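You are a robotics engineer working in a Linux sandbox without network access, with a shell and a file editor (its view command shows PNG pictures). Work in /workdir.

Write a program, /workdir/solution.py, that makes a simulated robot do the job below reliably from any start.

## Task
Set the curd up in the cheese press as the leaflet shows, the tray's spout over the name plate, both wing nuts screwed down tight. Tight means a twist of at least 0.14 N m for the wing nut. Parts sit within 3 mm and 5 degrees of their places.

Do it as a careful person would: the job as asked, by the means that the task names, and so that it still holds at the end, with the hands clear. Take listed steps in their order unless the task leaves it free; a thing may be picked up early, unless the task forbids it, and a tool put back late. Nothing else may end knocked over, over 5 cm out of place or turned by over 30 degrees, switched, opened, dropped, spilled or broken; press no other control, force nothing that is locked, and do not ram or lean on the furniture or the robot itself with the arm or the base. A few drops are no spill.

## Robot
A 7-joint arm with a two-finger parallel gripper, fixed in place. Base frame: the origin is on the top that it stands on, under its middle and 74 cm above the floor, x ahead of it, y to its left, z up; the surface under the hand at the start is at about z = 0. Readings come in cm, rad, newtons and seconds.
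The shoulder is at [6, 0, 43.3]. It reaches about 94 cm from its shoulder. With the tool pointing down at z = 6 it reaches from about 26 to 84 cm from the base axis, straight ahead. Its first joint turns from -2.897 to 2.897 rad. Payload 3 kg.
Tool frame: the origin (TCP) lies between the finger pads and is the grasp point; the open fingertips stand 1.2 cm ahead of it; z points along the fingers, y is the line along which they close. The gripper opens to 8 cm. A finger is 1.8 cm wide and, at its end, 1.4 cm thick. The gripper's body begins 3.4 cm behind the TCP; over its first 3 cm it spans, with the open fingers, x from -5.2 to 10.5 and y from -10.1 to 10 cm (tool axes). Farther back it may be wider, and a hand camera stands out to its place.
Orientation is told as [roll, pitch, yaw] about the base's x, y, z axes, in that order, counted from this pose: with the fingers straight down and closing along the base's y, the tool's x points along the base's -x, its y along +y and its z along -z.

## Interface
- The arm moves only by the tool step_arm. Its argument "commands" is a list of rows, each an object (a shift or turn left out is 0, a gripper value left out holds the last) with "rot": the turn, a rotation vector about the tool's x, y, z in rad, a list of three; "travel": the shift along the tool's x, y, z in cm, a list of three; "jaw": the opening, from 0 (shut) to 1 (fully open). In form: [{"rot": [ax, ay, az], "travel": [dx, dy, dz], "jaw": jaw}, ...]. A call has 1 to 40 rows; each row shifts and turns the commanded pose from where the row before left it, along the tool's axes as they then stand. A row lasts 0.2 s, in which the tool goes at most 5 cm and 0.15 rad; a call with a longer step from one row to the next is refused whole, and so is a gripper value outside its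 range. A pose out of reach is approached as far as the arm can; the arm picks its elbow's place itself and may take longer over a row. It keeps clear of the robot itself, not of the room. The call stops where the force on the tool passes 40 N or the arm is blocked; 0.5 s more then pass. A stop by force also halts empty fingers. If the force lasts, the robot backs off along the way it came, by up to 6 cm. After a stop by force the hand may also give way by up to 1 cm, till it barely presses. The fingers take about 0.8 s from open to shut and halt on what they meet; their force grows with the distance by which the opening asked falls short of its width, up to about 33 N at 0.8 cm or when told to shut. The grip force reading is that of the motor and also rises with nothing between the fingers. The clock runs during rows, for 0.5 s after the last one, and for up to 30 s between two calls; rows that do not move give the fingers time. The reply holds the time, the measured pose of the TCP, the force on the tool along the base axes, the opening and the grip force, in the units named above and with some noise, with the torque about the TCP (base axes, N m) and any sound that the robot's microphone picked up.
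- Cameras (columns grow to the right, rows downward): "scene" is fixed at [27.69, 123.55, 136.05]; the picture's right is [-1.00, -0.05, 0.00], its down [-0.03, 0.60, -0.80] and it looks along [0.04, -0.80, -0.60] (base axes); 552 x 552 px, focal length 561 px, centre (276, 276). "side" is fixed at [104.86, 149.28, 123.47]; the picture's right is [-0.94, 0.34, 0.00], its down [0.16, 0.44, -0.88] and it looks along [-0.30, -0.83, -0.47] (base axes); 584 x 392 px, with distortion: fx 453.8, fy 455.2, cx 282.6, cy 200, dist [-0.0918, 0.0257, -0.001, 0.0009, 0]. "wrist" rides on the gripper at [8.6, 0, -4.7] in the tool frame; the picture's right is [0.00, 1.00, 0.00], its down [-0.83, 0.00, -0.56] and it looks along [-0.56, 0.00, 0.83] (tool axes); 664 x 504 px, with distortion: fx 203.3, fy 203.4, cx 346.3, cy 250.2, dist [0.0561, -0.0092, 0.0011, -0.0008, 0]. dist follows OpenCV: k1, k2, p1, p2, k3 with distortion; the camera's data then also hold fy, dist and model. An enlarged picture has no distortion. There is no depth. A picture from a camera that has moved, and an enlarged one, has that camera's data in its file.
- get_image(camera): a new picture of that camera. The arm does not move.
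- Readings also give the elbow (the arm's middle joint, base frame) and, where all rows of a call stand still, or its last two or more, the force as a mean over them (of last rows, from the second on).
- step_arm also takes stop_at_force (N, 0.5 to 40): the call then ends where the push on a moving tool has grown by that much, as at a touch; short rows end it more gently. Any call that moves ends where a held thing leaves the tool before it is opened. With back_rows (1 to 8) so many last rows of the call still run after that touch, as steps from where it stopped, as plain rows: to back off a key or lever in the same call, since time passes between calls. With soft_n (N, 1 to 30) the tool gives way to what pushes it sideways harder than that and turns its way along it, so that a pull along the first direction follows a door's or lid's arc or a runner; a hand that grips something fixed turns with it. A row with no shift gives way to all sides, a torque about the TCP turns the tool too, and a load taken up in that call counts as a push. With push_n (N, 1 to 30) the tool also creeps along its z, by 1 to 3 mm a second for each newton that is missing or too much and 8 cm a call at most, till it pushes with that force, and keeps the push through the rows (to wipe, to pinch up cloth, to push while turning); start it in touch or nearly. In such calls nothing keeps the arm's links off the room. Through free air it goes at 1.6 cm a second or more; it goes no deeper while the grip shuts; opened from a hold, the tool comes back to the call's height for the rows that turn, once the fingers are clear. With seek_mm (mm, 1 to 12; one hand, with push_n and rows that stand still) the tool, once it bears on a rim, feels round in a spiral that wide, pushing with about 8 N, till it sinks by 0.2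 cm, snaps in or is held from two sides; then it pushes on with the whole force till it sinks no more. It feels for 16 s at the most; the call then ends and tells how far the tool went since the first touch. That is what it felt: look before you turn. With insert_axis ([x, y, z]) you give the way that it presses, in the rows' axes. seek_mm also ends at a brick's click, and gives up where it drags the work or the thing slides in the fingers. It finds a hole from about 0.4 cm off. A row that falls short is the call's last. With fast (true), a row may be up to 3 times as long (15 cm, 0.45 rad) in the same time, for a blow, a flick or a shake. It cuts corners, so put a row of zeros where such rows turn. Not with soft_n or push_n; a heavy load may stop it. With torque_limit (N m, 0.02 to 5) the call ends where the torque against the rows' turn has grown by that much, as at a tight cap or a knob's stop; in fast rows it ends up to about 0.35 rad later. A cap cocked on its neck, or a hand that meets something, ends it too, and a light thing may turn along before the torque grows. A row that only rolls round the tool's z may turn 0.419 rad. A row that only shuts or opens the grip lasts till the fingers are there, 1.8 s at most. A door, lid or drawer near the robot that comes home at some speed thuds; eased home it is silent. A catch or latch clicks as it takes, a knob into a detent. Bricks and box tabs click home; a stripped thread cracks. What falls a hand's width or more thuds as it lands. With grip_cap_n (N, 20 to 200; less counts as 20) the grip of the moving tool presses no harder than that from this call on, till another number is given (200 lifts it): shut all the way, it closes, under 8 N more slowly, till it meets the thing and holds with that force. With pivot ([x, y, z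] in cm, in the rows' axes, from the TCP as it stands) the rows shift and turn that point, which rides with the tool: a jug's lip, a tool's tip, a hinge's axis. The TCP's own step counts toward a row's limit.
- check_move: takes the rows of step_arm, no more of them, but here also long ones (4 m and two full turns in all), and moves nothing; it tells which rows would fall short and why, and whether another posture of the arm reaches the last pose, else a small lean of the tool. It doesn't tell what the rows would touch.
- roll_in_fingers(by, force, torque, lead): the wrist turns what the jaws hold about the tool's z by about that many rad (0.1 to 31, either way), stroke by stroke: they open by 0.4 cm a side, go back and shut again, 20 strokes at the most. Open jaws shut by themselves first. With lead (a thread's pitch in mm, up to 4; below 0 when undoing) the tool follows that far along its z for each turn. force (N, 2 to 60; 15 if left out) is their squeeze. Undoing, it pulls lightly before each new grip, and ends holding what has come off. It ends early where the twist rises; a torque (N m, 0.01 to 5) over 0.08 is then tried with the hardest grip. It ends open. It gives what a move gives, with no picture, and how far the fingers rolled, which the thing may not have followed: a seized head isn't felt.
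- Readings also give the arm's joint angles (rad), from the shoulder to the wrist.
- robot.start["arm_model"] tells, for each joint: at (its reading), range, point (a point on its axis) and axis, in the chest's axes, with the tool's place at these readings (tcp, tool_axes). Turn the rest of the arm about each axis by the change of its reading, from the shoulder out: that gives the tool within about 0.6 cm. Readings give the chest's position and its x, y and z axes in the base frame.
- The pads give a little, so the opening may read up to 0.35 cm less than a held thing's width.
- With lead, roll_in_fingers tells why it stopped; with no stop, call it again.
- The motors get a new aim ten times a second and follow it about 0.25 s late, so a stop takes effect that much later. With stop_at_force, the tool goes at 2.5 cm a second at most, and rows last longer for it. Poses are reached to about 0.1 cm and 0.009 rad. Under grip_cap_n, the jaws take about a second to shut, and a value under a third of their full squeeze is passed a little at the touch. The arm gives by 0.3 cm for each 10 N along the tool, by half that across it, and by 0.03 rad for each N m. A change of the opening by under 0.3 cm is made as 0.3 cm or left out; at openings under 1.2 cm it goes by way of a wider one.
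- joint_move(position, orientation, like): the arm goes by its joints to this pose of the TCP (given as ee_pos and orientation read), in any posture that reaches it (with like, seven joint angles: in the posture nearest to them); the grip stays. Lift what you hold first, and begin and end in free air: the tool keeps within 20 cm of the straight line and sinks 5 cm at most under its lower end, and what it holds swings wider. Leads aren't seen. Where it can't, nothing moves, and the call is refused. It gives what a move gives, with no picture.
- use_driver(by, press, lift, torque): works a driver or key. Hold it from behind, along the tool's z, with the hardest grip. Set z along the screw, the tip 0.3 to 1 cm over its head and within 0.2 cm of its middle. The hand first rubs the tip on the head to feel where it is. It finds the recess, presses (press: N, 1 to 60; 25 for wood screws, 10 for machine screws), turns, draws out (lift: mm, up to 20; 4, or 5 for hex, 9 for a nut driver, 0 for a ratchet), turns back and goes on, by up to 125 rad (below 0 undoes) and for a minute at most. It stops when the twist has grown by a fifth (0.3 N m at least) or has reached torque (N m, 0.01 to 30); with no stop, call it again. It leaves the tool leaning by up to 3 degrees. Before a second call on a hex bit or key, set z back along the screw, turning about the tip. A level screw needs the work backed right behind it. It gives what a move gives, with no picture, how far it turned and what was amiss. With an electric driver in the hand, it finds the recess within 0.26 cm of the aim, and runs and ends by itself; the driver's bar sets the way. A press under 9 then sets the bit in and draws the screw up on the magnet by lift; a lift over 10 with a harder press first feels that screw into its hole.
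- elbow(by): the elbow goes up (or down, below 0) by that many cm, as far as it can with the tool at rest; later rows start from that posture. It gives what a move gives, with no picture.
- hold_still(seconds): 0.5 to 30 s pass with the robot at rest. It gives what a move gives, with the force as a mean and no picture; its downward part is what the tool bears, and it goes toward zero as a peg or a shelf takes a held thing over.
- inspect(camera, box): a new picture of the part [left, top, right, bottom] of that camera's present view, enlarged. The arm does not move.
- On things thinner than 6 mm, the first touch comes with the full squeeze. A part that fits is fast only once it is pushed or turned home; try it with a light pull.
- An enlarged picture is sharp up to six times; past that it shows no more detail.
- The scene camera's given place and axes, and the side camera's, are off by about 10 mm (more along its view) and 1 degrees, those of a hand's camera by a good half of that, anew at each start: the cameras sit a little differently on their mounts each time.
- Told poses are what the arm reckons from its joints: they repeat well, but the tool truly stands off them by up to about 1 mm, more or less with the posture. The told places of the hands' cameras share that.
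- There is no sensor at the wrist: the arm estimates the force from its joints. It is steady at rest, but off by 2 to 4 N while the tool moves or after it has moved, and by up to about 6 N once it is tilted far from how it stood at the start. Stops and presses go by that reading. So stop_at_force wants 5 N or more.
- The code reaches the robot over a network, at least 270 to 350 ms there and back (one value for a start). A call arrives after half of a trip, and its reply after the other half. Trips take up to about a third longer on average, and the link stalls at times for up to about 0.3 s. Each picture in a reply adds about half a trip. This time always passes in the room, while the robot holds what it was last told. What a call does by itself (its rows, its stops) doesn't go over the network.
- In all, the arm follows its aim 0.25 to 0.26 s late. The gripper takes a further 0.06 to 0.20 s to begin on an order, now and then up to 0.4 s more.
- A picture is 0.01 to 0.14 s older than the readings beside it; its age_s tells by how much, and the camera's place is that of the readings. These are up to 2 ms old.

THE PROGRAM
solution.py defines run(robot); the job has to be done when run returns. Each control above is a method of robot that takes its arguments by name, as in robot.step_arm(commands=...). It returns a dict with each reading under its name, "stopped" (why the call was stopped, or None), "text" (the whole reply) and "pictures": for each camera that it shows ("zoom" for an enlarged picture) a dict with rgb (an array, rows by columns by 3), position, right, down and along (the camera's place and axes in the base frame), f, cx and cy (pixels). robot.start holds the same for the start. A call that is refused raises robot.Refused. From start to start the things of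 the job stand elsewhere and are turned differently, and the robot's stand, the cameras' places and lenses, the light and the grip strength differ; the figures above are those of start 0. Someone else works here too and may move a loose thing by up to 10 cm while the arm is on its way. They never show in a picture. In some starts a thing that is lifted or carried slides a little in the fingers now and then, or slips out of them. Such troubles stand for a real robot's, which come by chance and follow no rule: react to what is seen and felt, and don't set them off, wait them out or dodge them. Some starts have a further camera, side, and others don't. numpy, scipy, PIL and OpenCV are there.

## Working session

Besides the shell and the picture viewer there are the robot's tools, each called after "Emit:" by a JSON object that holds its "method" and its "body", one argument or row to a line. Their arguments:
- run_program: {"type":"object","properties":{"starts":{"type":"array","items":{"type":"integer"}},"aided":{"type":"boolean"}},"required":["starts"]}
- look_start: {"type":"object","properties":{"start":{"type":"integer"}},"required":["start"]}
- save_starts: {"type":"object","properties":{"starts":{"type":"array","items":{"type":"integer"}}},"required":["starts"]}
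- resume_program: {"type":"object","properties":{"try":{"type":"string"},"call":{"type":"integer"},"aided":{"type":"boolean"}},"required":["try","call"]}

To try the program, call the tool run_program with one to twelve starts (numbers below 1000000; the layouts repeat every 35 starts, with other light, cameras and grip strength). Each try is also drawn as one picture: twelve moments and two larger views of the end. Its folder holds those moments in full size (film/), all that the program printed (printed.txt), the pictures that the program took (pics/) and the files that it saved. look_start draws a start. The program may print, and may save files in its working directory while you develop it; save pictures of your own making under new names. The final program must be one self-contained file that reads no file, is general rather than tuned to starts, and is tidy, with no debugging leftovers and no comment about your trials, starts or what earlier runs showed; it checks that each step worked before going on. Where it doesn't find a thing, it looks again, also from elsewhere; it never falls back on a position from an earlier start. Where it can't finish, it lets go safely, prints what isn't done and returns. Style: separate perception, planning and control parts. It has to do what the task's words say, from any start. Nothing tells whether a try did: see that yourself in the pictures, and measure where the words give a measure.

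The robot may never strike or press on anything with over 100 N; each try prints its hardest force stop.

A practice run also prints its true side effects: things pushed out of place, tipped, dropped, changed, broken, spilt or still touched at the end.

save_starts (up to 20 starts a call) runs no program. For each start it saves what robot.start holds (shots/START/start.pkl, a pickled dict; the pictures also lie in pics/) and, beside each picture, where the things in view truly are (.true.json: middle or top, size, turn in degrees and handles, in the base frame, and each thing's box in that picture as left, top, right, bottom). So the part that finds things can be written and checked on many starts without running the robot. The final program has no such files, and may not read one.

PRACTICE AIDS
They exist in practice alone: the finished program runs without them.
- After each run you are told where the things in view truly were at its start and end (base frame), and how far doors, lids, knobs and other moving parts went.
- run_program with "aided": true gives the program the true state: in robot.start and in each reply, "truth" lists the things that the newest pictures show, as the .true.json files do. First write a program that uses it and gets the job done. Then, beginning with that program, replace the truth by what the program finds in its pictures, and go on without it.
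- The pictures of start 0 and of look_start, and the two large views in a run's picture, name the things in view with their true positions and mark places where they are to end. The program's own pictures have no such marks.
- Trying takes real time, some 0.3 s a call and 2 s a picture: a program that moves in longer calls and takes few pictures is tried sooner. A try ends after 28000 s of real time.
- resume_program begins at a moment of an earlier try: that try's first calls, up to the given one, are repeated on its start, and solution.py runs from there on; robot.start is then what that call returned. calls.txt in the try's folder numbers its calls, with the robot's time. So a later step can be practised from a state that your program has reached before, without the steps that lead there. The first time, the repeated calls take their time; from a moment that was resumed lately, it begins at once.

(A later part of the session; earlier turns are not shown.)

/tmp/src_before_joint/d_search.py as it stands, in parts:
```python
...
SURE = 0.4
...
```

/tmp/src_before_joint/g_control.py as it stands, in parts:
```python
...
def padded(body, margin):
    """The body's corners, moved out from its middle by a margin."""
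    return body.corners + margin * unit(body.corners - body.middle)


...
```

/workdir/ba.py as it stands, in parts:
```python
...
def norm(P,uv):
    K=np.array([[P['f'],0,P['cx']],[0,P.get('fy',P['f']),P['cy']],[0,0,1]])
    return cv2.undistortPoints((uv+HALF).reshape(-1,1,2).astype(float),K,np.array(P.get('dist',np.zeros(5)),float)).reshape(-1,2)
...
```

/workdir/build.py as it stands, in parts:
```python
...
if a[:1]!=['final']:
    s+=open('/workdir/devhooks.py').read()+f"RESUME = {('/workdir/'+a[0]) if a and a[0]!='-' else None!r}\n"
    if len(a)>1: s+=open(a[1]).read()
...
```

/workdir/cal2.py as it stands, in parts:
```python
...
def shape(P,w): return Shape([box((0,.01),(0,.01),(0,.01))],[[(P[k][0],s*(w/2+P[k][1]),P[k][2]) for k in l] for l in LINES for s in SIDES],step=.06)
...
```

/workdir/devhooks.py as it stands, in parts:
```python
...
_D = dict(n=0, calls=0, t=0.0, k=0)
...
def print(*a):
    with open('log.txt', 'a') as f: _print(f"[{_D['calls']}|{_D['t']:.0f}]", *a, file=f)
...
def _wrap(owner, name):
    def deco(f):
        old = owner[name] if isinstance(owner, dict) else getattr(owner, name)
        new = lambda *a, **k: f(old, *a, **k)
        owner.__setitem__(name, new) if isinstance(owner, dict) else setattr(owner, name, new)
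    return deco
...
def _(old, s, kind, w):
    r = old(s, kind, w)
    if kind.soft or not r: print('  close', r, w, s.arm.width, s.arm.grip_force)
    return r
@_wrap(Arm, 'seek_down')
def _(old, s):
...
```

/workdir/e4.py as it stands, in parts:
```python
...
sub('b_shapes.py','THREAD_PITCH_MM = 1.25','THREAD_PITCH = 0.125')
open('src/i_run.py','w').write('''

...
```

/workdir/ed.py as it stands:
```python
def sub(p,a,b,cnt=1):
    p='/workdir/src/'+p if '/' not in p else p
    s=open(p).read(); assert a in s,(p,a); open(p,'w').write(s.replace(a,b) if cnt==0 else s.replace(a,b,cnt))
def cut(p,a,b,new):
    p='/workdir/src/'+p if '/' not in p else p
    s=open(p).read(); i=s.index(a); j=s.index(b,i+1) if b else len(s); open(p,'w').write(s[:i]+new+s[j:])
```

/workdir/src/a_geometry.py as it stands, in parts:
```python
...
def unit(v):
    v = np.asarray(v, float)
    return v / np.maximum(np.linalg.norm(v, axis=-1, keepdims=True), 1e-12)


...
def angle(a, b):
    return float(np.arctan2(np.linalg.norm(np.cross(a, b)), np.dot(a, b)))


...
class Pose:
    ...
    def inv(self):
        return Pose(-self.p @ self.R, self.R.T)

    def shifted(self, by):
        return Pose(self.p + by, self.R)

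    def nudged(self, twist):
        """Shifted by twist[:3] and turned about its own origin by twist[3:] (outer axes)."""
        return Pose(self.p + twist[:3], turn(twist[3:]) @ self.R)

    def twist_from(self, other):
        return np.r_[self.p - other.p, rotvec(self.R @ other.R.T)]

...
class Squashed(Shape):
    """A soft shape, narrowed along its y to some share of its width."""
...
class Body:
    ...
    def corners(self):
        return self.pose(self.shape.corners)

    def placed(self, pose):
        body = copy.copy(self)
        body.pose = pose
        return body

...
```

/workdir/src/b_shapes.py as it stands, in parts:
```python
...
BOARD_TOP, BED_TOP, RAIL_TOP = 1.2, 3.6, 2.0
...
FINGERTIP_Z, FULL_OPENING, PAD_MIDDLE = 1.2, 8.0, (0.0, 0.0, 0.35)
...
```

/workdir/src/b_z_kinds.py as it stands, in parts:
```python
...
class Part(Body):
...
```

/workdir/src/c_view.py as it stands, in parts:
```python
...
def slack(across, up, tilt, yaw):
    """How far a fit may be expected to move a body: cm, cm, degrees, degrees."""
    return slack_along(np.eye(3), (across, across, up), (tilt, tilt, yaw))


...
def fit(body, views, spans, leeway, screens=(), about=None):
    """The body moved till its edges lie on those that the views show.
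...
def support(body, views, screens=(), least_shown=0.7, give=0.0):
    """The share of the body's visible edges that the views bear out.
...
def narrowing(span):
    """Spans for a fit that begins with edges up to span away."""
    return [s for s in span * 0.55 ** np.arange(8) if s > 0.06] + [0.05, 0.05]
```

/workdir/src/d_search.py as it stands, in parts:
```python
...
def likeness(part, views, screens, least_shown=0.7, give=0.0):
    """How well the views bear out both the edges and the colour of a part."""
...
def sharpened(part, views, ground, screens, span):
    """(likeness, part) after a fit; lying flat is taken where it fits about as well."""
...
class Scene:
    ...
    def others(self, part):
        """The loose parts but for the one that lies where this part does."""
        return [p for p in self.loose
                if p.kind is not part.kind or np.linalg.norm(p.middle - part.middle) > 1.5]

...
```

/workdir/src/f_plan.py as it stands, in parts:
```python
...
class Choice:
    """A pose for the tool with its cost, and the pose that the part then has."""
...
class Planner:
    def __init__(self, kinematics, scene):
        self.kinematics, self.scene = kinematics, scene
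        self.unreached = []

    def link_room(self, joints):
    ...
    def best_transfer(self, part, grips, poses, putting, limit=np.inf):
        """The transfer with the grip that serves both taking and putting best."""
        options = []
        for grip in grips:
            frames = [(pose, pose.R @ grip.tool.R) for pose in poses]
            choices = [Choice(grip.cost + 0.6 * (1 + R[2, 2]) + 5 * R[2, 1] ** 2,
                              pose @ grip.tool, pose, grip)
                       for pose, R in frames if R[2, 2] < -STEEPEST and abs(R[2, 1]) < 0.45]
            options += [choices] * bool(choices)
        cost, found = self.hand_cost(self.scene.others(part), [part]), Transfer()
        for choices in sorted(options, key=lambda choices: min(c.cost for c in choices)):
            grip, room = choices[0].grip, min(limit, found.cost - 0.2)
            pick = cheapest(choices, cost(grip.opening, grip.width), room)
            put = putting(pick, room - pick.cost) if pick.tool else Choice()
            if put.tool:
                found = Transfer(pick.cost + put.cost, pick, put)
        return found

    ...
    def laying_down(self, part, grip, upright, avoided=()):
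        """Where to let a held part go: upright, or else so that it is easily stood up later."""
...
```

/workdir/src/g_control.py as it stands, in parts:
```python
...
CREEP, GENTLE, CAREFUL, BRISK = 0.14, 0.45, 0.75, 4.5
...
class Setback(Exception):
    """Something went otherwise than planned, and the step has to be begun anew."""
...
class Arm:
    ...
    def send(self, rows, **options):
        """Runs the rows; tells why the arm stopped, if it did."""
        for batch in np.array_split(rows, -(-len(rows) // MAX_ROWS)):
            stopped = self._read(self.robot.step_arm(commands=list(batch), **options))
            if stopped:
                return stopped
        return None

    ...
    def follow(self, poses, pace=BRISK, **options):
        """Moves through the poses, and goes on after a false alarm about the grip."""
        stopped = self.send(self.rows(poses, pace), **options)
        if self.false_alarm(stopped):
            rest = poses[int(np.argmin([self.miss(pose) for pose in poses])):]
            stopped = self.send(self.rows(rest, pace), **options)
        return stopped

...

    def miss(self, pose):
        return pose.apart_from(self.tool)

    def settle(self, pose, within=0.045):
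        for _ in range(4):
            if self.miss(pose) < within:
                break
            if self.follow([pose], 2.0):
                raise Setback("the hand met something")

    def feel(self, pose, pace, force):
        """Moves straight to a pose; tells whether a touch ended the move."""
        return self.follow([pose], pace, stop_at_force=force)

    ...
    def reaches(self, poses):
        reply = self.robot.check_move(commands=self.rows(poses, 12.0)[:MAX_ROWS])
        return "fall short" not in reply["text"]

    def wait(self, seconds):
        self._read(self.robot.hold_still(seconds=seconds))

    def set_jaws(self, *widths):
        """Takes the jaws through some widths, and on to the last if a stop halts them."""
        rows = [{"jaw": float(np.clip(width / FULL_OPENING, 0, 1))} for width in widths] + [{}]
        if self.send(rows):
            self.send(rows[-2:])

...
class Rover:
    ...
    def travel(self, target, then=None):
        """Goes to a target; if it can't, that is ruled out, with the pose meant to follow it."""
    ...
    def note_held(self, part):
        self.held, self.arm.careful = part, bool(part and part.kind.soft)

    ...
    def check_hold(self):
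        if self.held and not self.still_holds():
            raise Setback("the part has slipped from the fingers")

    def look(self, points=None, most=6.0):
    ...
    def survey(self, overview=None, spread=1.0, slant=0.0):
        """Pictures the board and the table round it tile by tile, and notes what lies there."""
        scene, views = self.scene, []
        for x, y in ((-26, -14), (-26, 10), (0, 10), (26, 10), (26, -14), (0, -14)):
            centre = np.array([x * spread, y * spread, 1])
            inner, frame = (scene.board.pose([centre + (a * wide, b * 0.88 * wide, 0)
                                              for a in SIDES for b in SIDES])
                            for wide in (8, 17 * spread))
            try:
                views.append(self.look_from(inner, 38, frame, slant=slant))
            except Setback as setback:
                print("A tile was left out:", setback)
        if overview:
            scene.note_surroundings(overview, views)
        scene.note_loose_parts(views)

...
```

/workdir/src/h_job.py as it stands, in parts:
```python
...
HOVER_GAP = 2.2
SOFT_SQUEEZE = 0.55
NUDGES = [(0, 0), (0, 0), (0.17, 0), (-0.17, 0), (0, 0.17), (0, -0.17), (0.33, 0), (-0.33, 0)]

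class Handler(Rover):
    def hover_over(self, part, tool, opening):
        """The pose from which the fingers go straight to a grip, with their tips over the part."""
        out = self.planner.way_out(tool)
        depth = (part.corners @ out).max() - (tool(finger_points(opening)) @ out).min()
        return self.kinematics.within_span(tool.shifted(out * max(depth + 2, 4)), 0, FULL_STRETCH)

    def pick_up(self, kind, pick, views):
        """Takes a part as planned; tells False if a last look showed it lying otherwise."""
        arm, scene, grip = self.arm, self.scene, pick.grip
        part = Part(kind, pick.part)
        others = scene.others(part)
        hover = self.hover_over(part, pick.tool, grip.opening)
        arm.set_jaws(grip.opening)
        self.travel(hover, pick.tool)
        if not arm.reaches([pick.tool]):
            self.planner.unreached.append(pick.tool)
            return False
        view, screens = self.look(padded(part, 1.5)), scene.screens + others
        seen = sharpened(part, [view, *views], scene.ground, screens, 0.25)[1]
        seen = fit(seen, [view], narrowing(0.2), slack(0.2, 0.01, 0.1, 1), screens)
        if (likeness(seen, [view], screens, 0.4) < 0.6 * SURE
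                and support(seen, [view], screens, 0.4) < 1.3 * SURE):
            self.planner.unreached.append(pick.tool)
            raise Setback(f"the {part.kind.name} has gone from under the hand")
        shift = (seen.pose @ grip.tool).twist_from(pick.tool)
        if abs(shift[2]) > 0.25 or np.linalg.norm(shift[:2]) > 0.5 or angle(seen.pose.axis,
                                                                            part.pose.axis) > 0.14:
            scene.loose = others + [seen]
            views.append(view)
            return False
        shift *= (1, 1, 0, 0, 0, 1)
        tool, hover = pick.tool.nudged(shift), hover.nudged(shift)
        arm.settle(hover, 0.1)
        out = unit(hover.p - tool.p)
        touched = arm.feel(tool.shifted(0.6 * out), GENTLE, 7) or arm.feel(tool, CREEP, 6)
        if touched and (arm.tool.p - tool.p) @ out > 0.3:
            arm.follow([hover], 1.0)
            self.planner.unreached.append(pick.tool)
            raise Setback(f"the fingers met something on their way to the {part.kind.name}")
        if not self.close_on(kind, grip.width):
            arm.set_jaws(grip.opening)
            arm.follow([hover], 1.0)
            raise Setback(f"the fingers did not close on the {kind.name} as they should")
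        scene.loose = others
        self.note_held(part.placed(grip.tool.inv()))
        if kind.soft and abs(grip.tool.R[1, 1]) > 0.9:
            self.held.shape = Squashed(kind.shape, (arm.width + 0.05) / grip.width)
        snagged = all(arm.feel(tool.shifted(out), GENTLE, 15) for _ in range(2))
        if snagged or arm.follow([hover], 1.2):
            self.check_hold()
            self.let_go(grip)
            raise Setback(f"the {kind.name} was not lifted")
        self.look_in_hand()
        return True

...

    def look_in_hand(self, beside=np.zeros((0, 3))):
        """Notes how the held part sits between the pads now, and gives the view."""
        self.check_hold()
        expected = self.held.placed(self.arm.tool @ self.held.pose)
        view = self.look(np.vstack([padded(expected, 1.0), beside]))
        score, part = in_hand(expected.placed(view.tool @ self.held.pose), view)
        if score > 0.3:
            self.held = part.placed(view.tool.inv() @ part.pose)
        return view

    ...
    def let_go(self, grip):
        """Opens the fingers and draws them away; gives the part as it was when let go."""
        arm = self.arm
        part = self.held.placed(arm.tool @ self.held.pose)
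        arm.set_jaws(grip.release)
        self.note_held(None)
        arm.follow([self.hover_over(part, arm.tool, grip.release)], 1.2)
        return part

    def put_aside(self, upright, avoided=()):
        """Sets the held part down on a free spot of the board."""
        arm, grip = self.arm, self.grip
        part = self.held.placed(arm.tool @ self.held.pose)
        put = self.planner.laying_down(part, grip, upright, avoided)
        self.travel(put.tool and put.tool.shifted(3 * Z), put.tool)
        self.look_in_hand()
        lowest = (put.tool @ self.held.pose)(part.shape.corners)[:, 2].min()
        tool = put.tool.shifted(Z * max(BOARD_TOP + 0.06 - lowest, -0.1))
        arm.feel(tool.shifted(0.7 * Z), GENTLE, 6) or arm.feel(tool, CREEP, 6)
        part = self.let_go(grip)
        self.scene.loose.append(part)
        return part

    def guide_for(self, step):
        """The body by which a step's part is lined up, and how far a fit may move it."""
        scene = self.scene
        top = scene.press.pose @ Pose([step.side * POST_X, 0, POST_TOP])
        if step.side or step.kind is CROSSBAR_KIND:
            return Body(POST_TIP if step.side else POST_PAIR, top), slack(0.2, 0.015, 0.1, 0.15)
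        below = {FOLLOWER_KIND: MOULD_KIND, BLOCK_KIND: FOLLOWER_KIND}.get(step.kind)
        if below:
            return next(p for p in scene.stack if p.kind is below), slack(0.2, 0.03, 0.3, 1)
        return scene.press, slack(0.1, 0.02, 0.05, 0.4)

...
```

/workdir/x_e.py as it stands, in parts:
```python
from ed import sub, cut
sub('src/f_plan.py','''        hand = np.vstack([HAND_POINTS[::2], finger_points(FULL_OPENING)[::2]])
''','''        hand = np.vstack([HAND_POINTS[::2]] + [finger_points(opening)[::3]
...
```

```bash
cd /workdir; cat x_a.py; for r in 039_start99 040_start99 041_start96 045_start78; do echo $r; wc -l runs/$r/log.txt; head -14 runs/$r/log.txt | cut -c1-220; done
```

```text
def _run(s):
    r = s.arm.robot.r
    def show(a): return f"{a.get('time')}:{a.get('width')}/{a.get('gripper_force')} z{a['ee_pos'][2]}" + ('!' if a.get('stopped') else '')
    a = r.roll_in_fingers(by=-0.2, force=5, lead=-1.0); print(show(a), a['text'][:600])
    print(*[show(r.hold_still(seconds=0.5)) for _ in range(5)])
    print(show(r.step_arm(commands=[{'travel': [0, 0, -.5]}] * 4))); r.get_image(camera='wrist')
    print(*[show(r.hold_still(seconds=0.5)) for _ in range(3)])
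Job.run = _run
Job.withdraw = lambda s: None
039_start99
16 runs/039_start99/log.txt
[0|0] [-2.86 -1.73 -2.86  0.1  -2.86 -0.58 -3.65] [2.86 1.73 2.86 3.04 2.86 3.12 2.08]
[3|8] q7 -2.5 ok [ 0.33  0.2   0.    2.4  -0.01  0.6  -2.49] [ 0.31  0.55  0.01  2.3   0.01  1.   -3.12] 1.9
[6|16] q7 -1.5 ok [ 0.31  0.2   0.02  2.4  -0.01  0.6  -1.49] [ 0.31  0.55  0.02  2.3   0.01  1.   -3.12] 3.1
[9|27] q7 -0.5 ok [ 0.39  0.2  -0.06  2.4   0.02  0.61 -0.51] [ 0.32  0.55  0.01  2.3   0.01  1.   -3.12] 4.6
[12|40] q7 0.5 ok [ 0.35  0.2  -0.02  2.4  -0.    0.6   0.5 ] [ 0.3   0.55  0.02  2.3   0.    1.   -3.12] 5.9
[15|56] q7 1.2 ok [ 0.34  0.2  -0.01  2.4   0.01  0.6   1.19] [ 0.32  0.55  0.01  2.3   0.01  1.   -3.12] 6.9
[18|72] q7 1.8 ok [ 0.36  0.2  -0.03  2.4   0.01  0.6   1.79] [ 0.32  0.55  0.01  2.29  0.01  1.01 -3.12] 7.6
[30|112]  ok [ 0.04 -0.7  -0.04  2.85  0.12  1.18 -2.6 ] [-0.48 -0.26 -0.02  2.55 -0.07  0.69 -2.83] 2.6
[92|334]      REFUSED joint_move it found no way there; nothing moved [ 30.  -11.1  38.6] [-0.17  0.06  0.11  2.31  0.07  0.96 -2.85] [-0.46 -0.9  -0.    2.93  0.05  1.15 -2.27]
[93|334]      REFUSED joint_move it found no way there; nothing moved [ 30.  -11.1  38.6] [-0.17  0.06  0.11  2.31  0.07  0.96 -2.85] [-0.46 -0.9  -0.    2.93  0.05  1.15 -2.27]
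[93|334]    again False
[94|336]  ok [-0.17  0.06  0.11  2.31  0.07  0.96 -2.85] [-0.29 -0.42  0.02  2.62  0.05  1.05 -2.55] 2.6
[95|336]      REFUSED joint_move it found no way there; nothing moved [ 30.  -11.1  38.6] [-0.29 -0.42  0.02  2.62  0.05  1.05 -2.55] [-0.46 -0.9  -0.    2.93  0.05  1.15 -2.27]
[95|336]    halves True False
040_start99
17 runs/040_start99/log.txt
[30|60]  exam block at [32.22 15.7   1.9 ] axis [0.02 0.37 0.93] [0.76, 0.73]
[30|60]   plan seat=True 0.4+0.1 tilt 8>15 lean 0 grip [-0.08  0.    2.19] w 3.8 cpu 0
[41|81]   hand 0.94 d [ 0.04 -0.01  0.13] rot [-0.1 -0.1  0. ] w 3.62
[44|90] q7 -0.5 ok [ 0.3   0.2   0.03  2.4  -0.01  0.6  -0.48] [ 0.32  0.55  0.01  2.3   0.01  1.   -3.12] 4.6
[47|104] q7 0.5 ok [ 0.36  0.2  -0.03  2.4   0.01  0.6   0.49] [ 0.32  0.55  0.01  2.3   0.01  1.   -3.12] 6.0
[50|121] q7 1.8 ok [ 0.36  0.2  -0.03  2.4   0.01  0.6   1.8 ] [ 0.31  0.55  0.02  2.3   0.01  1.   -3.12] 8.2
[59|147]      REFUSED joint_move it found no way there; nothing moved [44.6  1.6 37.6] [ 0.52 -0.15 -0.05  2.88  1.35  0.14 -1.69] [-0.11 -0.04  0.    2.25  0.29  1.55  0.37]
[61|152]    halves True True
[88|240]      REFUSED joint_move it found no way there; nothing moved [40.9 -5.4 29.9] [ 0.09 -0.36 -0.05  2.67  0.32  1.2  -2.56] [-0.14 -0.37  0.04  2.86 -0.28  0.65  1.65]
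[90|248]    halves True True
[105|304]      REFUSED joint_move it found no way there; nothing moved [ 51.9 -18.8  26.2] [-0.2  -0.39  0.7   2.65 -0.2   0.92  1.97] [-0.08  0.13 -0.31  2.42  0.09  0.6   2.02]
[107|309]  ok [-0.15 -0.13  0.21  2.53 -0.05  0.76  1.99] [-0.12  0.13 -0.26  2.41  0.08  0.61  2.03] 2.6
[107|309]    halves True True
[110|316]  ok [-0.48 -0.68 -0.01  2.92  0.13  1.06  0.58] [-0.27 -0.09  0.02  2.48  0.39  1.25  0.49] 2.7
041_start96
121 runs/041_start96/log.txt
[56|0] STEP curd 0  cpu 1
[62|116]  exam curd at [-26.89  -6.62   3.56] axis [ 0. -0.  1.] [0.84, 0.85]
[62|116]   plan seat=True 0.1+0.3 tilt 0>0 lean 0 grip [0.  0.  3.3] w 5.8 cpu 0
[70|132]      STOP row 2: the held thing left the tool [67.72, 29.07, 4.57] [0.0, 0.2, 1.6]
[73|136]      STOP row 2: the held thing left the tool [67.7, 29.09, 4.58] [-0.7, 0.2, 0.5]
[79|146]      STOP row 2: the held thing left the tool [67.72, 29.15, 4.66] [-0.8, 0.3, 1.4]
[85|155]      STOP row 4: the held thing left the tool [67.72, 29.18, 4.67] [-0.5, 0.2, 0.7]
[88|160]      STOP row 2: the held thing left the tool [67.72, 29.19, 4.69] [0.3, 0.2, -0.2]
[91|164]      STOP row 2: the held thing left the tool [67.72, 29.2, 4.71] [-0.2, 0.9, 0.6]
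[94|168]      STOP row 4: the held thing left the tool [67.72, 29.2, 4.68] [-0.6, 0.7, 0.6]
[97|174]      STOP row 2: the held thing left the tool [67.72, 29.22, 4.69] [-0.3, 0.1, -0.9]
[100|178]      STOP row 3: the held thing left the tool [67.75, 29.25, 4.71] [0.1, 0.2, 0.0]
[103|182]      STOP row 2: the held thing left the tool [67.76, 29.26, 4.72] [-1.3, -1.9, 1.2]
[106|187]      STOP row 3: the held thing left the tool [67.76, 29.26, 4.71] [-0.7, -1.8, -0.1]
045_start78
19 runs/045_start78/log.txt
[72|0] 143.1:6.05/0.1 z4.59 time: 143.1
ee_pos: [32.61, 69.68, 4.59]
orientation: [0.002, 0.005, 2.992]
contact_force: [0.2, -0.1, -0.8]
mean force: [-0.16, -0.32, -0.1]
ft_torque: [0.0, -0.15, -0.03]
width: 6.05
gripper_force: 0.1
joint angles: [1.152, 1.229, 0.082, 1.115, -0.117, 0.801, -1.731]
elbow: [18.62, 29.97, 46.1]
chest position: [-0.0, 0.0, 43.3]
chest axes: [[1.0, 0.0, 0.0], [0.0, 1.0, 0.0], [0.0, 0.0, 1.0]]
fingers rolled: -0.209
strokes: 1
```

```bash
cd /workdir; grep -v STOP runs/041_start96/log.txt | tail -8 | cut -c1-900; for r in 032_start68 033_start68 034_start68 035_start68 036_start0 037_start63; do echo "== $r"; grep -v "STOP\|exam\|plan\|STEP" runs/$r/log.txt | head -12 | cut -c1-330; done
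```

```text
[419|694]   seat shift [0.01 0.01 0.  ]
[421|696]   hand 0.48 d [ 0.02  0.01 -0.  ] rot [0.  0.2 0.2] w 5.1
[421|696]   seat shift [0.03 0.   0.  ]
[424|702]   lower True [0.07 0.03 0.09] drop 0.0 F [-1.7 -0.2  4. ]
[430|716]   seat check curd: 0.71 off [-0.28 -0.17  0.01] tilt 0.4 BAD
[434|726] press [53.32  5.27  0.03] -134.92 0.61
[434|726] The press is set up, and both wing nuts are tight.
[437|730] END cpu 36
== 032_start68
[105|0] 5.5 190.2:5.38/1.7! 191.4:5.38/1.7 192.7:5.38/2.4 194.0:5.38/2.1 195.3:5.38/1.8
[105|0] 5.35 197.9:5.2/3.3! 199.2:5.2/3.1 200.5:5.2/2.9 201.8:5.2/3.4 203.1:5.2/3.3
[105|0] 5.2 205.8:5.07/4.6! 207.0:5.07/4.3 208.3:5.07/4.8 209.6:5.07/4.2 210.9:5.07/3.4
[105|0] 5.1 213.7:4.99/4.8! 215.0:4.99/5.0 216.3:4.99/4.4 217.6:4.99/5.4 218.9:4.99/4.7
[105|0] 4.95 221.6:4.81/7.0! 222.8:4.81/6.5 224.1:4.81/6.6 225.4:4.81/7.0 226.7:4.81/6.9
[105|0] dict_keys(['stopped', 'text', 'every row is in reach', 'pictures'])
[105|0] The press is set up, and both wing nuts are tight.
[105|0] END cpu 1
== 033_start68
[105|0] only+3 7.07 1.2s 5.2/2.6!2>4.68/10.1 | 1.4s 5.25/2.9!3>5.25/2.1 | 1.3s 5.38/1.8!3>5.38/1.2 | 1.3s 5.25/2.4!2>5.25/1.9 | 1.5s 5.38/1.5!4>5.38/1.5 | 1.3s 5.28/2.3!1>5.25/1.7 | 1.3s 5.41/2.2!3>5.41/3.0
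[105|0] only 7.12 1.3s 5.3/2.4!1>5.3/3.0 | 1.2s 5.28/2.5>5.3/2.6 | 1.4s 5.28/2.0!1>5.3/2.3 | 1.7s 5.36/2.5!1>5.36/3.9 | 1.2s 5.41/2.8>5.41/3.4 | 1.4s 5.33/3.3!1>5.36/4.0 | 1.4s 5.3/2.4!1>5.33/3.2
[105|0] trav 7.07 1.4s 5.3/3.0!1>5.33/3.7 | 1.4s 5.33/3.3!1>5.33/2.9 | 1.2s 5.3/3.1!1>5.3/3.5 | 1.3s 5.28/2.9!1>5.3/3.2 | 1.3s 5.33/3.3!1>5.33/2.9 | 1.3s 5.36/2.1!1>5.36/3.4 | 1.3s 5.43/3.2!1>5.41/2.5
[105|0] trav near 6.11 1.2s 5.33/2.2!1>5.36/3.4 | 1.4s 5.3/3.1>5.3/3.8 | 1.3s 5.28/2.0!1>5.28/2.7 | 1.4s 5.3/2.5!1>5.3/2.6 | 1.2s 5.28/3.4!1>5.28/3.0 | 1.2s 5.3/1.8!1>5.3/1.9 | 1.1s 5.28/2.1!1>5.28/2.1
[105|0] only near 6.06 1.2s 5.28/2.2!1>5.28/2.5 | 1.9s 5.49/2.5>5.49/3.6 | 1.3s 5.3/3.4!1>5.33/3.6 | 1.2s 5.28/2.8!1>5.3/3.1 | 1.2s 5.36/4.0!1>5.33/3.5 | 1.4s 5.36/2.7>5.36/4.0 | 1.2s 5.41/3.0>5.38/2.4
[105|0] only+3 near 6.11 1.2s 5.33/2.9!3>5.33/3.2 | 1.3s 5.3/2.7!2>5.33/3.4 | 1.4s 5.33/3.4!3>5.33/3.6 | 1.3s 5.33/4.3!2>5.3/3.0 | 1.2s 5.33/2.4!2>5.33/2.5 | 1.2s 5.28/2.8!2>5.3/3.5 | 1.7s 5.33/2.8!2>5.33/2.6
[105|0] free 8.01 1.1s 6.4/0.1>6.4/0.0 | 1.2s 6.4/0.1>6.4/0.1 | 1.2s 6.4/0.1>6.4/0.0 | 1.4s 6.4/0.1>6.4/0.0 | 1.2s 6.4/0.1>6.4/0.1 | 1.4s 6.4/0.0>6.4/0.0 | 1.2s 6.4/0.1>6.4/0.0
[105|0] free only 8.01 1.2s 6.4/0.0>6.4/0.0 | 1.4s 6.4/0.0>6.4/0.0 | 1.2s 6.4/0.0>6.4/0.1 | 1.1s 6.4/0.0>6.4/0.1 | 1.2s 6.4/0.1>6.4/0.1 | 1.2s 6.4/0.1>6.4/0.1 | 1.2s 6.4/0.1>6.4/0.1
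[105|0] The press is set up, and both wing nuts are tight.
[105|0] END cpu 1
== 034_start68
[105|0] only+3 25 [5.41 5.52 5.59] 
[105|0] only 25 [5.39 5.54 5.56] 3 5.59/0.5>5.25/27.4>5.59/1.2>5.56/0.8 | 25 4.89/13.4>5.59/1.2>5.59/0.9>5.59/0.6 | 29 5.59/1.0>4.81/9.1>5.59/0.0>5.54/1.4
[105|0] trav 25 [5.39 5.46 5.56] 15 4.91/13.3>5.25/26.9>5.54/0.0>5.56/1.5 | 26 4.78/7.3!1>5.56/1.4>5.54/1.1>5.54/1.1
[105|0] cap 20 [5.25 5.51 5.56] 3 4.84/11.6>5.59/0.9>5.59/1.1>5.54/1.2 | 9 5.59/0.1!1>4.89/12.4>5.54/1.2>5.54/0.9 | 10 4.99/16.9>5.38/34.1>4.81/10.5>5.56/1.5 | 21 4.76/7.4!1>5.51/0.0>5.56/1.4>5.56/0.1 | 37 4.91/13.6>4.78/9.2>5.54/0.1>5.54/1.1 | 45 4.91/13.3>5.2/27.0>5.54/1.4>5.54/0.8 | 49 4.99/16.4>5.3/4.2>4.78/8.7>5.56/1.1 | 50
[105|0] The press is set up, and both wing nuts are tight.
[105|0] END cpu 3
== 035_start68
[105|0] 5.15/3.3 5.1/3.7 5.1/3.5 5.25/1.8 5.15/3.5 5.12/2.1 5.28/1.8 5.15/3.5 5.17/3.2 5.2/2.9 5.1/4.4 5.2/4.0 5.15/4.0 5.2/3.7 5.2/3.7 5.17/3.2 5.17/3.3 5.2/3.7 5.28/3.5 5.2/3.3 5.28/3.2 5.15/2.8 5.15/2.5 5.2/3.6 5.12/3.8 5.02/3.6 5.15/3.8 5.15/3.6 5.15/3.2 5.17/3.3 5.15/3.3 5.17/2.0 5.2/4.0 5.1/3.4 5.15/3.9 5.15/3.0 5.33/9.0 5
[107|351] ask 5.3 5.2 3.5
[108|351]   hand 0.79 d [ 0.19 -0.03  0.26] rot [-0.7 -0.1 -0.3] w 5.2
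[110|353]   hand 0.81 d [ 0.06 -0.01  0.03] rot [-0.1  0.1 -0.3] w 5.2
[115|360]   hand 0.80 d [ 0.08 -0.    0.43] rot [-0.1  0.5 -0.5] w 5.17
[120|368]   hand 0.79 d [0.06 0.   0.33] rot [-0.1  0.6 -0.4] w 5.17
[120|368] 5.17 2.8 [-0.9 -1.8 -2.4]
[125|378] ask 5.4 5.38 0.8
[126|378]   hand 0.83 d [ 0.2  -0.02  0.04] rot [-0.4  0.2 -0.1] w 5.38
[128|380]   hand 0.80 d [0.12 0.   0.15] rot [-0.2  0.1  0.2] w 5.43
[133|387]   hand 0.81 d [0.08 0.   0.4 ] rot [-0.   0.3  0.1] w 5.43
[139|396]   hand 0.80 d [ 0.15 -0.    0.48] rot [0.  0.5 0. ] w 5.41
== 036_start0
[2|7] dq 3.05 dist 15 off 1 sink -0.0 dt 5.2 qerr 0.015 miss 0.05 
[3|10] dq 1.63 dist 10 off 1 sink 0.0 dt 3.2 qerr 0.017 miss 0.03 
[4|12] dq 0.87 dist 21 off 1 sink 0.0 dt 2.2 qerr 0.014 miss 0.06 
[5|17] dq 3.03 dist 19 off 1 sink 0.0 dt 5.1 qerr 0.028 miss 0.05 
[6|20] dq 0.92 dist 18 off 2 sink 0.7 dt 2.3 qerr 0.003 miss 0.04 
[7|24] dq 2.25 dist 18 off 5 sink 1.7 dt 4.0 qerr 0.041 miss 0.06 
[8|26] dq 0.93 dist 29 off 2 sink 0.1 dt 2.3 qerr 0.011 miss 0.04 
[9|29] dq 1.45 dist 22 off 3 sink -0.0 dt 3.0 qerr 0.010 miss 0.06 
[10|31] dq 0.37 dist 12 off 1 sink 0.0 dt 1.7 qerr 0.024 miss 0.02 
[11|36] dq 3.09 dist 21 off 2 sink 0.0 dt 5.2 qerr 0.026 miss 0.03 
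[12|38] dq 0.87 dist 44 off 6 sink 0.0 dt 2.5 qerr 0.057 miss 0.03 
[13|41] dq 1.42 dist 20 off 1 sink 0.0 dt 2.9 qerr 0.006 miss 0.05 
== 037_start63
[211|380] Setback with the block: the block has gone from under the hand
[211|380] Stopped, as the block gave too many setbacks. Not done: seat a block, seat a crossbar, seat a spring, seat a spring, seat a washer, seat a washer, seat a wing nut, seat a wing nut, tighten a wing nut, tighten a wing nut.
[214|386] END cpu 4
```

```bash
cd /workdir; python3 - <<'EOF'
from ed import *
sub('src/h_job.py','SOFT_SQUEEZE = 0.55\n','SOFT_SQUEEZE, SOFT_HOLD = 0.7, 2.4\n')
cut('src/h_job.py','''    def pick_up(''','''    def look_in_hand(''','''    def pick_up(self, kind, pick, views):
        """Takes a part as planned; tells False if that has to be planned anew."""
        arm, scene, grip = self.arm, self.scene, pick.grip
        part = Part(kind, pick.part)
        hover = self.hover_over(part, pick.tool, grip.opening)
        arm.set_jaws(grip.opening)
        self.travel(hover, pick.tool)
        if not arm.reaches([pick.tool]):
            self.planner.unreached.append(pick.tool)
            return False
        shift = self.last_look(part, pick, views)
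        if shift is None:
            return False
        tool, hover = pick.tool.nudged(shift), hover.nudged(shift)
        arm.settle(hover, 0.1)
        out = unit(hover.p - tool.p)
        touched = arm.feel(tool.shifted(0.6 * out), GENTLE, 7) or arm.feel(tool, CREEP, 6)
        if touched and (arm.tool.p - tool.p) @ out > 0.3:
            arm.follow([hover], 1.0)
            self.planner.unreached.append(pick.tool)
            raise Setback(f"the fingers met something on their way to the {kind.name}")
        if not self.close_on(kind, grip.width):
            arm.set_jaws(grip.opening)
            arm.follow([hover], 1.0)
            if kind.soft:
                return False
            raise Setback(f"the fingers did not close on the {kind.name} as they should")
        scene.loose = scene.others(part)
        return self.lift(part, grip, hover)

    def last_look(self, part, pick, views):
        """The twist that brings a grip true, or None if the part lies otherwise than planned."""
        scene = self.scene
        view, screens = self.look(padded(part, 1.5)), scene.screens + scene.others(part)
        seen = sharpened(part, [view, *views], scene.ground, screens, 0.25)[1]
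        seen = fit(seen, [view], narrowing(0.2), slack(0.2, 0.01, 0.1, 1), screens)
        if (likeness(seen, [view], screens, 0.4) < 0.6 * SURE
                and support(seen, [view], screens, 0.4) < 1.3 * SURE):
            self.planner.unreached.append(pick.tool)
            raise Setback(f"the {part.kind.name} has gone from under the hand")
        shift = (seen.pose @ pick.grip.tool).twist_from(pick.tool)
        if (abs(shift[2]) < 0.25 and np.linalg.norm(shift[:2]) < 0.5
                and angle(seen.pose.axis, part.pose.axis) < 0.14):
            return shift * (1, 1, 0, 0, 0, 1)
        scene.loose = scene.others(part) + [seen]
        views.append(view)
        return None

    def close_on(self, kind, width):
        """Shuts the fingers on a part; tells whether they hold it as they should.

        A soft part gets a single order, as the jaws may begin an order with a hard push. Where
        that dents it the grip is slack, and the next one goes across it another way.
        """
        arm, dents = self.arm, self.planner.dents
        if kind.soft:
            arm.send([{"jaw": (width - SOFT_SQUEEZE) / FULL_OPENING}, {}, {}, {}])
            dents.append(arm.tool.R[:, 1])
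            firm = arm.steady_grip_force() > SOFT_HOLD - 0.25 * max(0, len(dents) - 3)
        else:
            arm.set_jaws(0.0)
            firm = -0.45 < arm.width - width < 0.35
        self.grip_width = arm.width
        return firm

    def lift(self, part, grip, hover):
        """Lifts a part that the fingers have shut on; a soft one that slides is put back."""
        arm, tool, kind = self.arm, self.arm.tool, part.kind
        self.note_held(part.placed(grip.tool.inv()))
        if kind.soft and abs(grip.tool.R[1, 1]) > 0.9:
            self.held.shape = Squashed(kind.shape, (arm.width + 0.05) / grip.width)
        gripped, first = self.held, tool.shifted(unit(hover.p - tool.p))
        if all(arm.feel(first, GENTLE, 15) for _ in range(2)) or arm.follow([hover], 1.2):
            self.check_hold()
            self.let_go(grip)
            raise Setback(f"the {kind.name} was not lifted")
        self.look_in_hand()
        slide = np.linalg.norm(self.held.middle - gripped.middle)
        if kind.soft and slide > 0.4 + 0.2 * len(self.planner.dents):
            self.set_down(tool, part.corners[:, 2].min())
        return self.held is not None

''')
cut('src/h_job.py','''    def put_aside(''','''    def guide_for(''','''    def set_down(self, tool, level):
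        """Lowers the held part to a level, with the tool near a pose, and notes it as loose."""
        arm = self.arm
        lowest = (tool @ self.held.pose)(self.held.shape.corners)[:, 2].min()
        tool = tool.shifted(Z * max(level + 0.06 - lowest, -0.1))
        if not arm.feel(tool.shifted(0.7 * Z), GENTLE, 6):
            arm.feel(tool, CREEP, 6)
        part = self.let_go(self.grip)
        self.scene.loose.append(part)
        return part

    def put_aside(self, upright, avoided=()):
        """Sets the held part down on a free spot of the board."""
        part = self.held.placed(self.arm.tool @ self.held.pose)
        put = self.planner.laying_down(part, self.grip, upright, avoided)
        self.travel(put.tool and put.tool.shifted(3 * Z), put.tool)
        self.look_in_hand()
        return self.set_down(put.tool, BOARD_TOP)

''')
sub('src/h_job.py','''        part = self.held.placed(arm.tool @ self.held.pose)
        arm.set_jaws(grip.release)''','''        part = Part(self.held.kind, arm.tool @ self.held.pose)
        arm.set_jaws(grip.release)''')
sub('src/g_control.py','''    def miss(self, pose):''','''    def steady_grip_force(self):
        self.wait(2.5)
        readings = []
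        for _ in range(5):
            self.wait(0.5)
            readings.append(self.grip_force)
        return np.mean(np.sort(readings)[:4])

    def miss(self, pose):''')
sub('src/f_plan.py','''        self.unreached = []
''','''        self.unreached, self.dents = [], []
''')
sub('src/f_plan.py','''        options = []
        for grip in grips:
            frames = [(pose, pose.R @ grip.tool.R) for pose in poses]
            choices = [Choice(grip.cost + 0.6 * (1 + R[2, 2]) + 5 * R[2, 1] ** 2,
                              pose @ grip.tool, pose, grip)
''','''        def awkwardness(R):
            dented = sum((R[:, 1] @ dent) ** 8 for dent in self.dents[-4:] * part.kind.soft)
            return 0.6 * (1 + R[2, 2]) + 5 * R[2, 1] ** 2 + 2 * dented

        options = []
        for grip in grips:
            frames = [(pose, pose.R @ grip.tool.R) for pose in poses]
            choices = [Choice(grip.cost + awkwardness(R), pose @ grip.tool, pose, grip)
''')
sub('src/i_run.py','''            except Setback as setback:
                print(f"Setback with''','''            except (Setback, self.arm.robot.Refused) as setback:
                print(f"Setback with''')
sub('devhooks.py','''    if kind.soft or not r: print('  close', r, w, s.arm.width, s.arm.grip_force)''','''    if kind.soft or not r: print('  close', r, round(w, 2), s.arm.width, s.arm.grip_force, _D.get('steady') if kind.soft else '')''')
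sub('devhooks.py','''@_wrap(Arm, 'seek_down')''','''@_wrap(Arm, 'steady_grip_force')
def _(old, s):
    a = s.width, s.grip_force; r = old(s); _D['steady'] = f'first {a} mean {r:.1f}'; return r
@_wrap(Arm, 'seek_down')''')
EOF
sed -n '/def seat_from/,/def start_thread/p' src/h_job.py; W=200 ./lg.sh 044_start78 | grep -B3 "fell short" | head -40;  W=200 ./lg.sh 044_start71 | grep -B3 "fell short"
```

```text
    def seat_from(self, step, put):
        """Tries to seat the held part with the hand as planned; tells whether it sits."""
        arm, kind = self.arm, step.kind
        entry, drop = kind.entry - kind.seat, put.part.p[2] - seat_of(step, self.scene.press).p[2]
        to_lookout = Z * (entry + HOVER_GAP)
        if kind is CROSSBAR_KIND:
            to_lookout = to_lookout - 5.0 * self.scene.press.pose.R[:, 1]
        self.travel(put.tool.shifted(to_lookout - drop * Z), put.tool)
        for tries, nudge in enumerate(NUDGES):
            seat = self.sight_seat(step)
            if arm.miss(self.squared_to(seat).shifted(to_lookout)) > 0.35:
                arm.settle(self.squared_to(seat).shifted(to_lookout), 0.1)
                seat = self.sight_seat(step)
            tool = self.squared_to(seat)
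            across = unit(tool.R[:, 1] * (1, 1, 0))
            aim = tool.shifted(nudge[0] * np.cross(Z, across) + nudge[1] * across)
            arm.settle(aim.shifted(Z * to_lookout[2]), 0.5)
            if self.lower(aim, entry, drop) and (kind is not NUT_KIND or self.start_thread()):
                return True
            height, part = arm.tool.p[2] - tool.p[2], arm.tool @ self.held.pose
            arm.follow([self.squared_to(part.shifted(Z * max(rise - height, 0)))
                        for rise in (entry + 0.3, to_lookout[2])], 1.0)
            arm.settle(self.squared_to(seat).shifted(to_lookout), 0.3)
            if tries and height > entry + 0.8:
                break
        return False

    def lower(self, tool, entry, drop):
        """Lowers the hand to drop over a pose, past a guide's entry; tells if it got there."""
        arm, kind = self.arm, self.held.kind
        enough = drop + kind.proud

        def height():
            return arm.tool.p[2] - tool.p[2]

        def sink(goal, pace, force):
            """A touch that comes twice at one height is real, and the way past it is felt for."""
            while height() > enough or goal < drop:
                before = height()
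                if before < goal or not arm.feel(arm.tool.shifted((goal - before) * Z), pace, force):
                    break
                self.check_hold()
                if height() < enough:
                    return False
                if height() > before - 0.08:
                    if not level() or height() > kind.seeks_below:
                        return False
                    arm.seek_down()
                    if height() > before - 0.25 or height() < enough:
                        return False
            return True

        def level():
            """A crossbar that rests on a post swings between the pads, with no force to tell."""
            if kind is CROSSBAR_KIND:
                self.look_in_hand()
            return kind is not CROSSBAR_KIND or angle(arm.tool.R @ self.held.pose.axis, Z) < 2 * DEG

        if not arm.feel(tool.shifted((entry + 0.6) * Z), GENTLE, 6):
            arm.settle(tool.shifted((entry + 0.6) * Z))
            depths = (0.55, 1.1) if kind is CROSSBAR_KIND else (0.6,)
            if entry - drop < 1.3 or (all(sink(entry - by, CREEP, 6) and level() for by in depths)
                                      and sink(drop + 0.6, GENTLE, 8)):
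                sink(drop - 0.08, CREEP, 6)
        self.check_hold()
        return height() < enough

    def start_thread(self):
[820] REFUSED joint_move it found no way there; nothing moved [33. 2.5 40.9] [2.58 0.73 -1.97 3.03 0.34 0.71 1.75] [2.72 1.08 -2.36 2.85 0.19 1.24 1.55]
[821] REFUSED joint_move it found no way there; nothing moved [34.3 2.3 32.8] [2.58 0.73 -1.97 3.03 0.34 0.71 1.75] [2.65 0.91 -2.16 2.94 0.27 0.97 1.65]
[822] REFUSED joint_move it found no way there; nothing moved [33.9 2.3 29. ] [2.58 0.73 -1.97 3.03 0.34 0.71 1.75] [2.62 0.82 -2.06 2.98 0.3 0.84 1.7 ]
[823] Setback with the wing nut: the arm fell short of a pose
--
[832] REFUSED joint_move it found no way there; nothing moved [33. 2.5 38.6] [2.58 0.73 -1.97 3.03 0.34 0.71 1.75] [2.72 1.06 -2.32 2.89 0.22 1.18 1.57]
[833] REFUSED joint_move it found no way there; nothing moved [33.9 2.2 31.8] [2.58 0.73 -1.97 3.03 0.34 0.71 1.75] [2.65 0.89 -2.14 2.96 0.28 0.95 1.66]
[834] REFUSED joint_move it found no way there; nothing moved [33.7 2.3 28.6] [2.58 0.73 -1.97 3.03 0.34 0.71 1.75] [2.62 0.81 -2.05 2.99 0.31 0.83 1.7 ]
[835] Setback with the wing nut: the arm fell short of a pose
--
[844] REFUSED joint_move it found no way there; nothing moved [33. 2.5 38.7] [2.58 0.73 -1.97 3.03 0.34 0.71 1.75] [2.72 1.06 -2.32 2.89 0.22 1.18 1.57]
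[845] REFUSED joint_move it found no way there; nothing moved [33.9 2.2 31.8] [2.58 0.73 -1.97 3.03 0.34 0.71 1.75] [2.65 0.89 -2.14 2.96 0.28 0.95 1.66]
[846] REFUSED joint_move it found no way there; nothing moved [33.7 2.3 28.6] [2.58 0.73 -1.97 3.03 0.34 0.71 1.75] [2.62 0.81 -2.05 2.99 0.31 0.83 1.7 ]
[847] Setback with the wing nut: the arm fell short of a pose
--
[856] REFUSED joint_move it found no way there; nothing moved [33. 2.5 41.1] [2.58 0.73 -1.97 3.03 0.34 0.71 1.75] [2.72 1.09 -2.36 2.85 0.19 1.24 1.54]
[857] REFUSED joint_move it found no way there; nothing moved [34.3 2.3 32.9] [2.58 0.73 -1.97 3.03 0.34 0.71 1.75] [2.65 0.91 -2.16 2.94 0.26 0.98 1.64]
[858] REFUSED joint_move it found no way there; nothing moved [33.9 2.3 29.1] [2.58 0.73 -1.97 3.03 0.34 0.71 1.75] [2.62 0.82 -2.06 2.98 0.3 0.85 1.69]
[859] Setback with the wing nut: the arm fell short of a pose
[421] plan seat=False 1.6+0.3 tilt 8>8 lean 90 grip [0. -0.8 0.8] w 1.6 cpu 2
[425] REROUTE at [28.92 -3.7 6.79] [0.08 0.52 -0.13 3.01 0.04 -0.28 -0.51] to [27.04 -3.69 6.8 ] [0.08 0.51 -0.13 3.01 0.03 -0.28 -0.51] miss 1.9
[428] REROUTE at [28.86 -3.7 6.78] [0.08 0.52 -0.13 3.01 0.04 -0.29 -0.51] to [27.04 -3.69 6.8 ] [0.08 0.51 -0.13 3.01 0.03 -0.28 -0.51] miss 1.8
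[431] Setback with the wing nut: the arm fell short of a poseTraceback (most recent call last):
  File "<stdin>", line 138, in <module>
  File "/workdir/ed.py", line 3, in sub
    s=open(p).read(); assert a in s,(p,a); open(p,'w').write(s.replace(a,b) if cnt==0 else s.replace(a,b,cnt))
      ~~~~^^^
FileNotFoundError: [Errno 2] No such file or directory: '/workdir/src/devhooks.py'
```

```bash
cd /workdir; cat src/e_arm.py
```

```text
# ======================================================================================
# Planning: what the arm reaches and which way it goes
# ======================================================================================

FLANGE_BACK, WRIST_OFFSET, LINK_RADIUS = 20.7, 8.8, 6.2
EASY_SPAN, FULL_STRETCH = (21.0, 69.0), 71.3
LEVEL = 2.5
SWEEP_STEP = np.array([0.02, 0.02, 0.03, 0.03, 0.06, 0.06, 0.1])


def spin(axes, angles):
    """Rotation matrices about one axis for many angles."""
    k = np.cross(np.eye(3), axes)
    return (np.eye(3) + np.sin(angles)[:, None, None] * k
            + (1 - np.cos(angles))[:, None, None] * (k @ k))


class Kinematics:
    def __init__(self, start):
        model = start["arm_model"]
        chest = Pose(start["chest position"], np.array(start["chest axes"]).T)
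        self.zero = np.array(model["at"])
        self.low, self.high = np.array(model["range"]).T
        self.points = chest(model["point"])
        self.axes = unit(np.array(model["axis"]) @ chest.R.T)
        self.tool = chest @ Pose(model["tcp"], np.array(model["tool_axes"]).T)
        self.shoulder = self.points[0]

    def forward(self, joints):
        """For rows of joint angles: joint points, joint axes, tool places and tool axes."""
        R, t = np.tile(np.eye(3), (len(joints), 1, 1)), np.zeros((len(joints), 3))
        points, axes = [], []
        for i, (point, axis) in enumerate(zip(self.points, self.axes)):
            points.append(R @ point + t)
            axes.append(R @ axis)
            R = R @ spin(axis, joints[:, i] - self.zero[i])
            t = points[-1] - R @ point
        return np.stack(points, 1), np.stack(axes, 1), R @ self.tool.p + t, R @ self.tool.R

    def tool_at(self, joints):
        _, _, places, frames = self.forward(joints[None])
        return Pose(places[0], frames[0])

    def azimuth(self, place):
        return np.arctan2(*(place - self.shoulder)[1::-1])

    def first_guess(self, pose):
        """A posture with the elbow up that faces a pose and has the hand rolled like it."""
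        azimuth = self.azimuth(pose.p)
        relative = turn(-Z * azimuth) @ pose.R @ FINGERS_DOWN
        roll = rotvec(swing(Z, relative[:, 2]).T @ relative)[2]
        return azimuth, 0.3, 0, 2.1, 0, 0.75, 135 * DEG - (roll + 135 * DEG) % (2 * np.pi)

    def wrist_span(self, pose):
        """How far from the shoulder the wrist stands, with the elbow up."""
        flange = pose.p - FLANGE_BACK * pose.axis - self.shoulder
        inward = -unit(np.r_[flange[:2], 0]) - 0.3 * Z * (pose.axis[:2] @ unit(flange[:2]))
        return np.linalg.norm(flange + WRIST_OFFSET * unit(inward - pose.axis * (inward @ pose.axis)))

    def within_span(self, pose, least, most):
        """The pose, moved toward or away from the shoulder till the arm reaches it."""
        outward = unit(np.r_[pose.p[:2] - self.shoulder[:2], 0])
        for _ in range(60):
            span = self.wrist_span(pose)
            if least <= span <= most:
                break
            pose = pose.shifted(outward * (0.4 if span < least else -0.4))
        return pose

    def solve(self, poses, near=None):
        """Joint angles for each pose, and its strain: 0 if easy, infinite out of reach.

        They lie close to the posture near, or else have the elbow as high as the limits allow.
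        """
        places, frames = np.array([p.p for p in poses]), np.array([p.R for p in poses])
        joints = np.array([self.first_guess(p) if near is None else near for p in poses])
        free_steps, stride = (22, 0.4) if near is None else (0, 0.15)
        scale = np.r_[np.ones(3), np.full(3, 25.0)]
        for step in range(30):
            points, axes, tcp, R = self.forward(joints)
            miss = scale * np.c_[places - tcp, rotvec(frames @ R.transpose(0, 2, 1))]
            J = (scale * np.concatenate([np.cross(axes, tcp[:, None] - points), axes], 2))
            inverse = J @ np.linalg.inv(J.transpose(0, 2, 1) @ J + 2.0 * np.eye(6))
            wish = self._crowding(joints) * -1.5
            wish[:, 2] -= 0.3 * joints[:, 2]
            wish *= step < free_steps
            change = wish + np.einsum("nij,nj->ni", inverse, miss - np.einsum("nij,ni->nj", J, wish))
            change /= np.maximum(1, np.abs(change).max(1, keepdims=True) / stride)
            joints = np.clip(joints + change, self.low + 0.03, self.high - 0.03)
        strain = (np.abs(joints[:, 2] * np.sin(joints[:, 1])) + 0.3 * np.abs(joints[:, 2])
                  + 6 * (self._crowding(joints) ** 2).sum(1)
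                  + 12 * np.abs(joints[:, 2]) * np.maximum(0.35 - np.abs(joints[:, 5]), 0)
                  + 3 * np.maximum(joints[:, 3] - 2.8, 0) + 2 * np.maximum(1.0 - joints[:, 3], 0))
        strain[(np.linalg.norm(miss, axis=1) > 0.15) | (joints[:, 3] < 0.68)] = np.inf
        return joints, strain

    def _crowding(self, joints):
        crowding = (np.maximum(joints - (self.high - 0.45), 0)
                    + np.minimum(joints - (self.low + 0.45), 0))
        crowding[:, 3] = 0
        return crowding

    def posture_for(self, pose, then=None):
        """The posture for a pose; if it can be, one from which the arm goes straight on to then."""
        if then:
            joints = self.solve([pose], self.solve([then])[0][0])[0][0]
            if pose.apart_from(self.tool_at(joints)) < 0.15:
                return joints
        return self.solve([pose])[0][0]

    def lifted(self, pose, rises, aside):
        """The pose raised by some amounts, stepping aside at first and as the arm's span asks."""
        span = self.wrist_span(pose)
        limits = min(span - 0.01, EASY_SPAN[0]), max(span + 0.01, EASY_SPAN[1])
        return [self.within_span(pose.shifted(rise * Z + min(rise / LEVEL, 1) * aside), *limits)
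                for rise in rises]

    def link_balls(self, joints):
        """Centres of balls, LINK_RADIUS wide, that cover the forearm and wrist."""
        points, axes, _, _ = self.forward(joints)
        elbow, wrist, side = points[:, 3], points[:, 5], axes[:, 5]
        balls = [wrist + s * (elbow - wrist) + d * side
                 for s in (0, 0.15, 0.3, 0.5, 0.75, 1) for d in (0, 6.5 * (s < 0.6))]
        return np.stack(balls, 1)


def straight(start, end, step=1.0, turn_step=0.1):
    """Poses along the straight way from start (left out) to end."""
    twist = end.twist_from(start)
    count = int(np.ceil(max(np.linalg.norm(twist[:3]) / step,
                            np.linalg.norm(twist[3:]) / turn_step, 1e-6)))
    return [start.nudged(twist * (i + 1) / count) for i in range(count)]


def sweep(start, end):
    """Postures, about 1.5 cm apart at the hand, while the joints turn evenly from start to end."""
    return np.linspace(start, end, 2 + int(np.abs((end - start) / SWEEP_STEP).max()))


def thinned(postures, clear):
    """The postures after the first, less those that a short or a clear sweep can skip."""
    here, *rest = postures
    while rest:
        last = next((k for k in range(len(rest) - 1, 0, -1)
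                     if np.abs(rest[k] - here).max() < 0.2 or clear(here, rest[k])), 0)
        here, *rest = rest[last:]
        yield here
```

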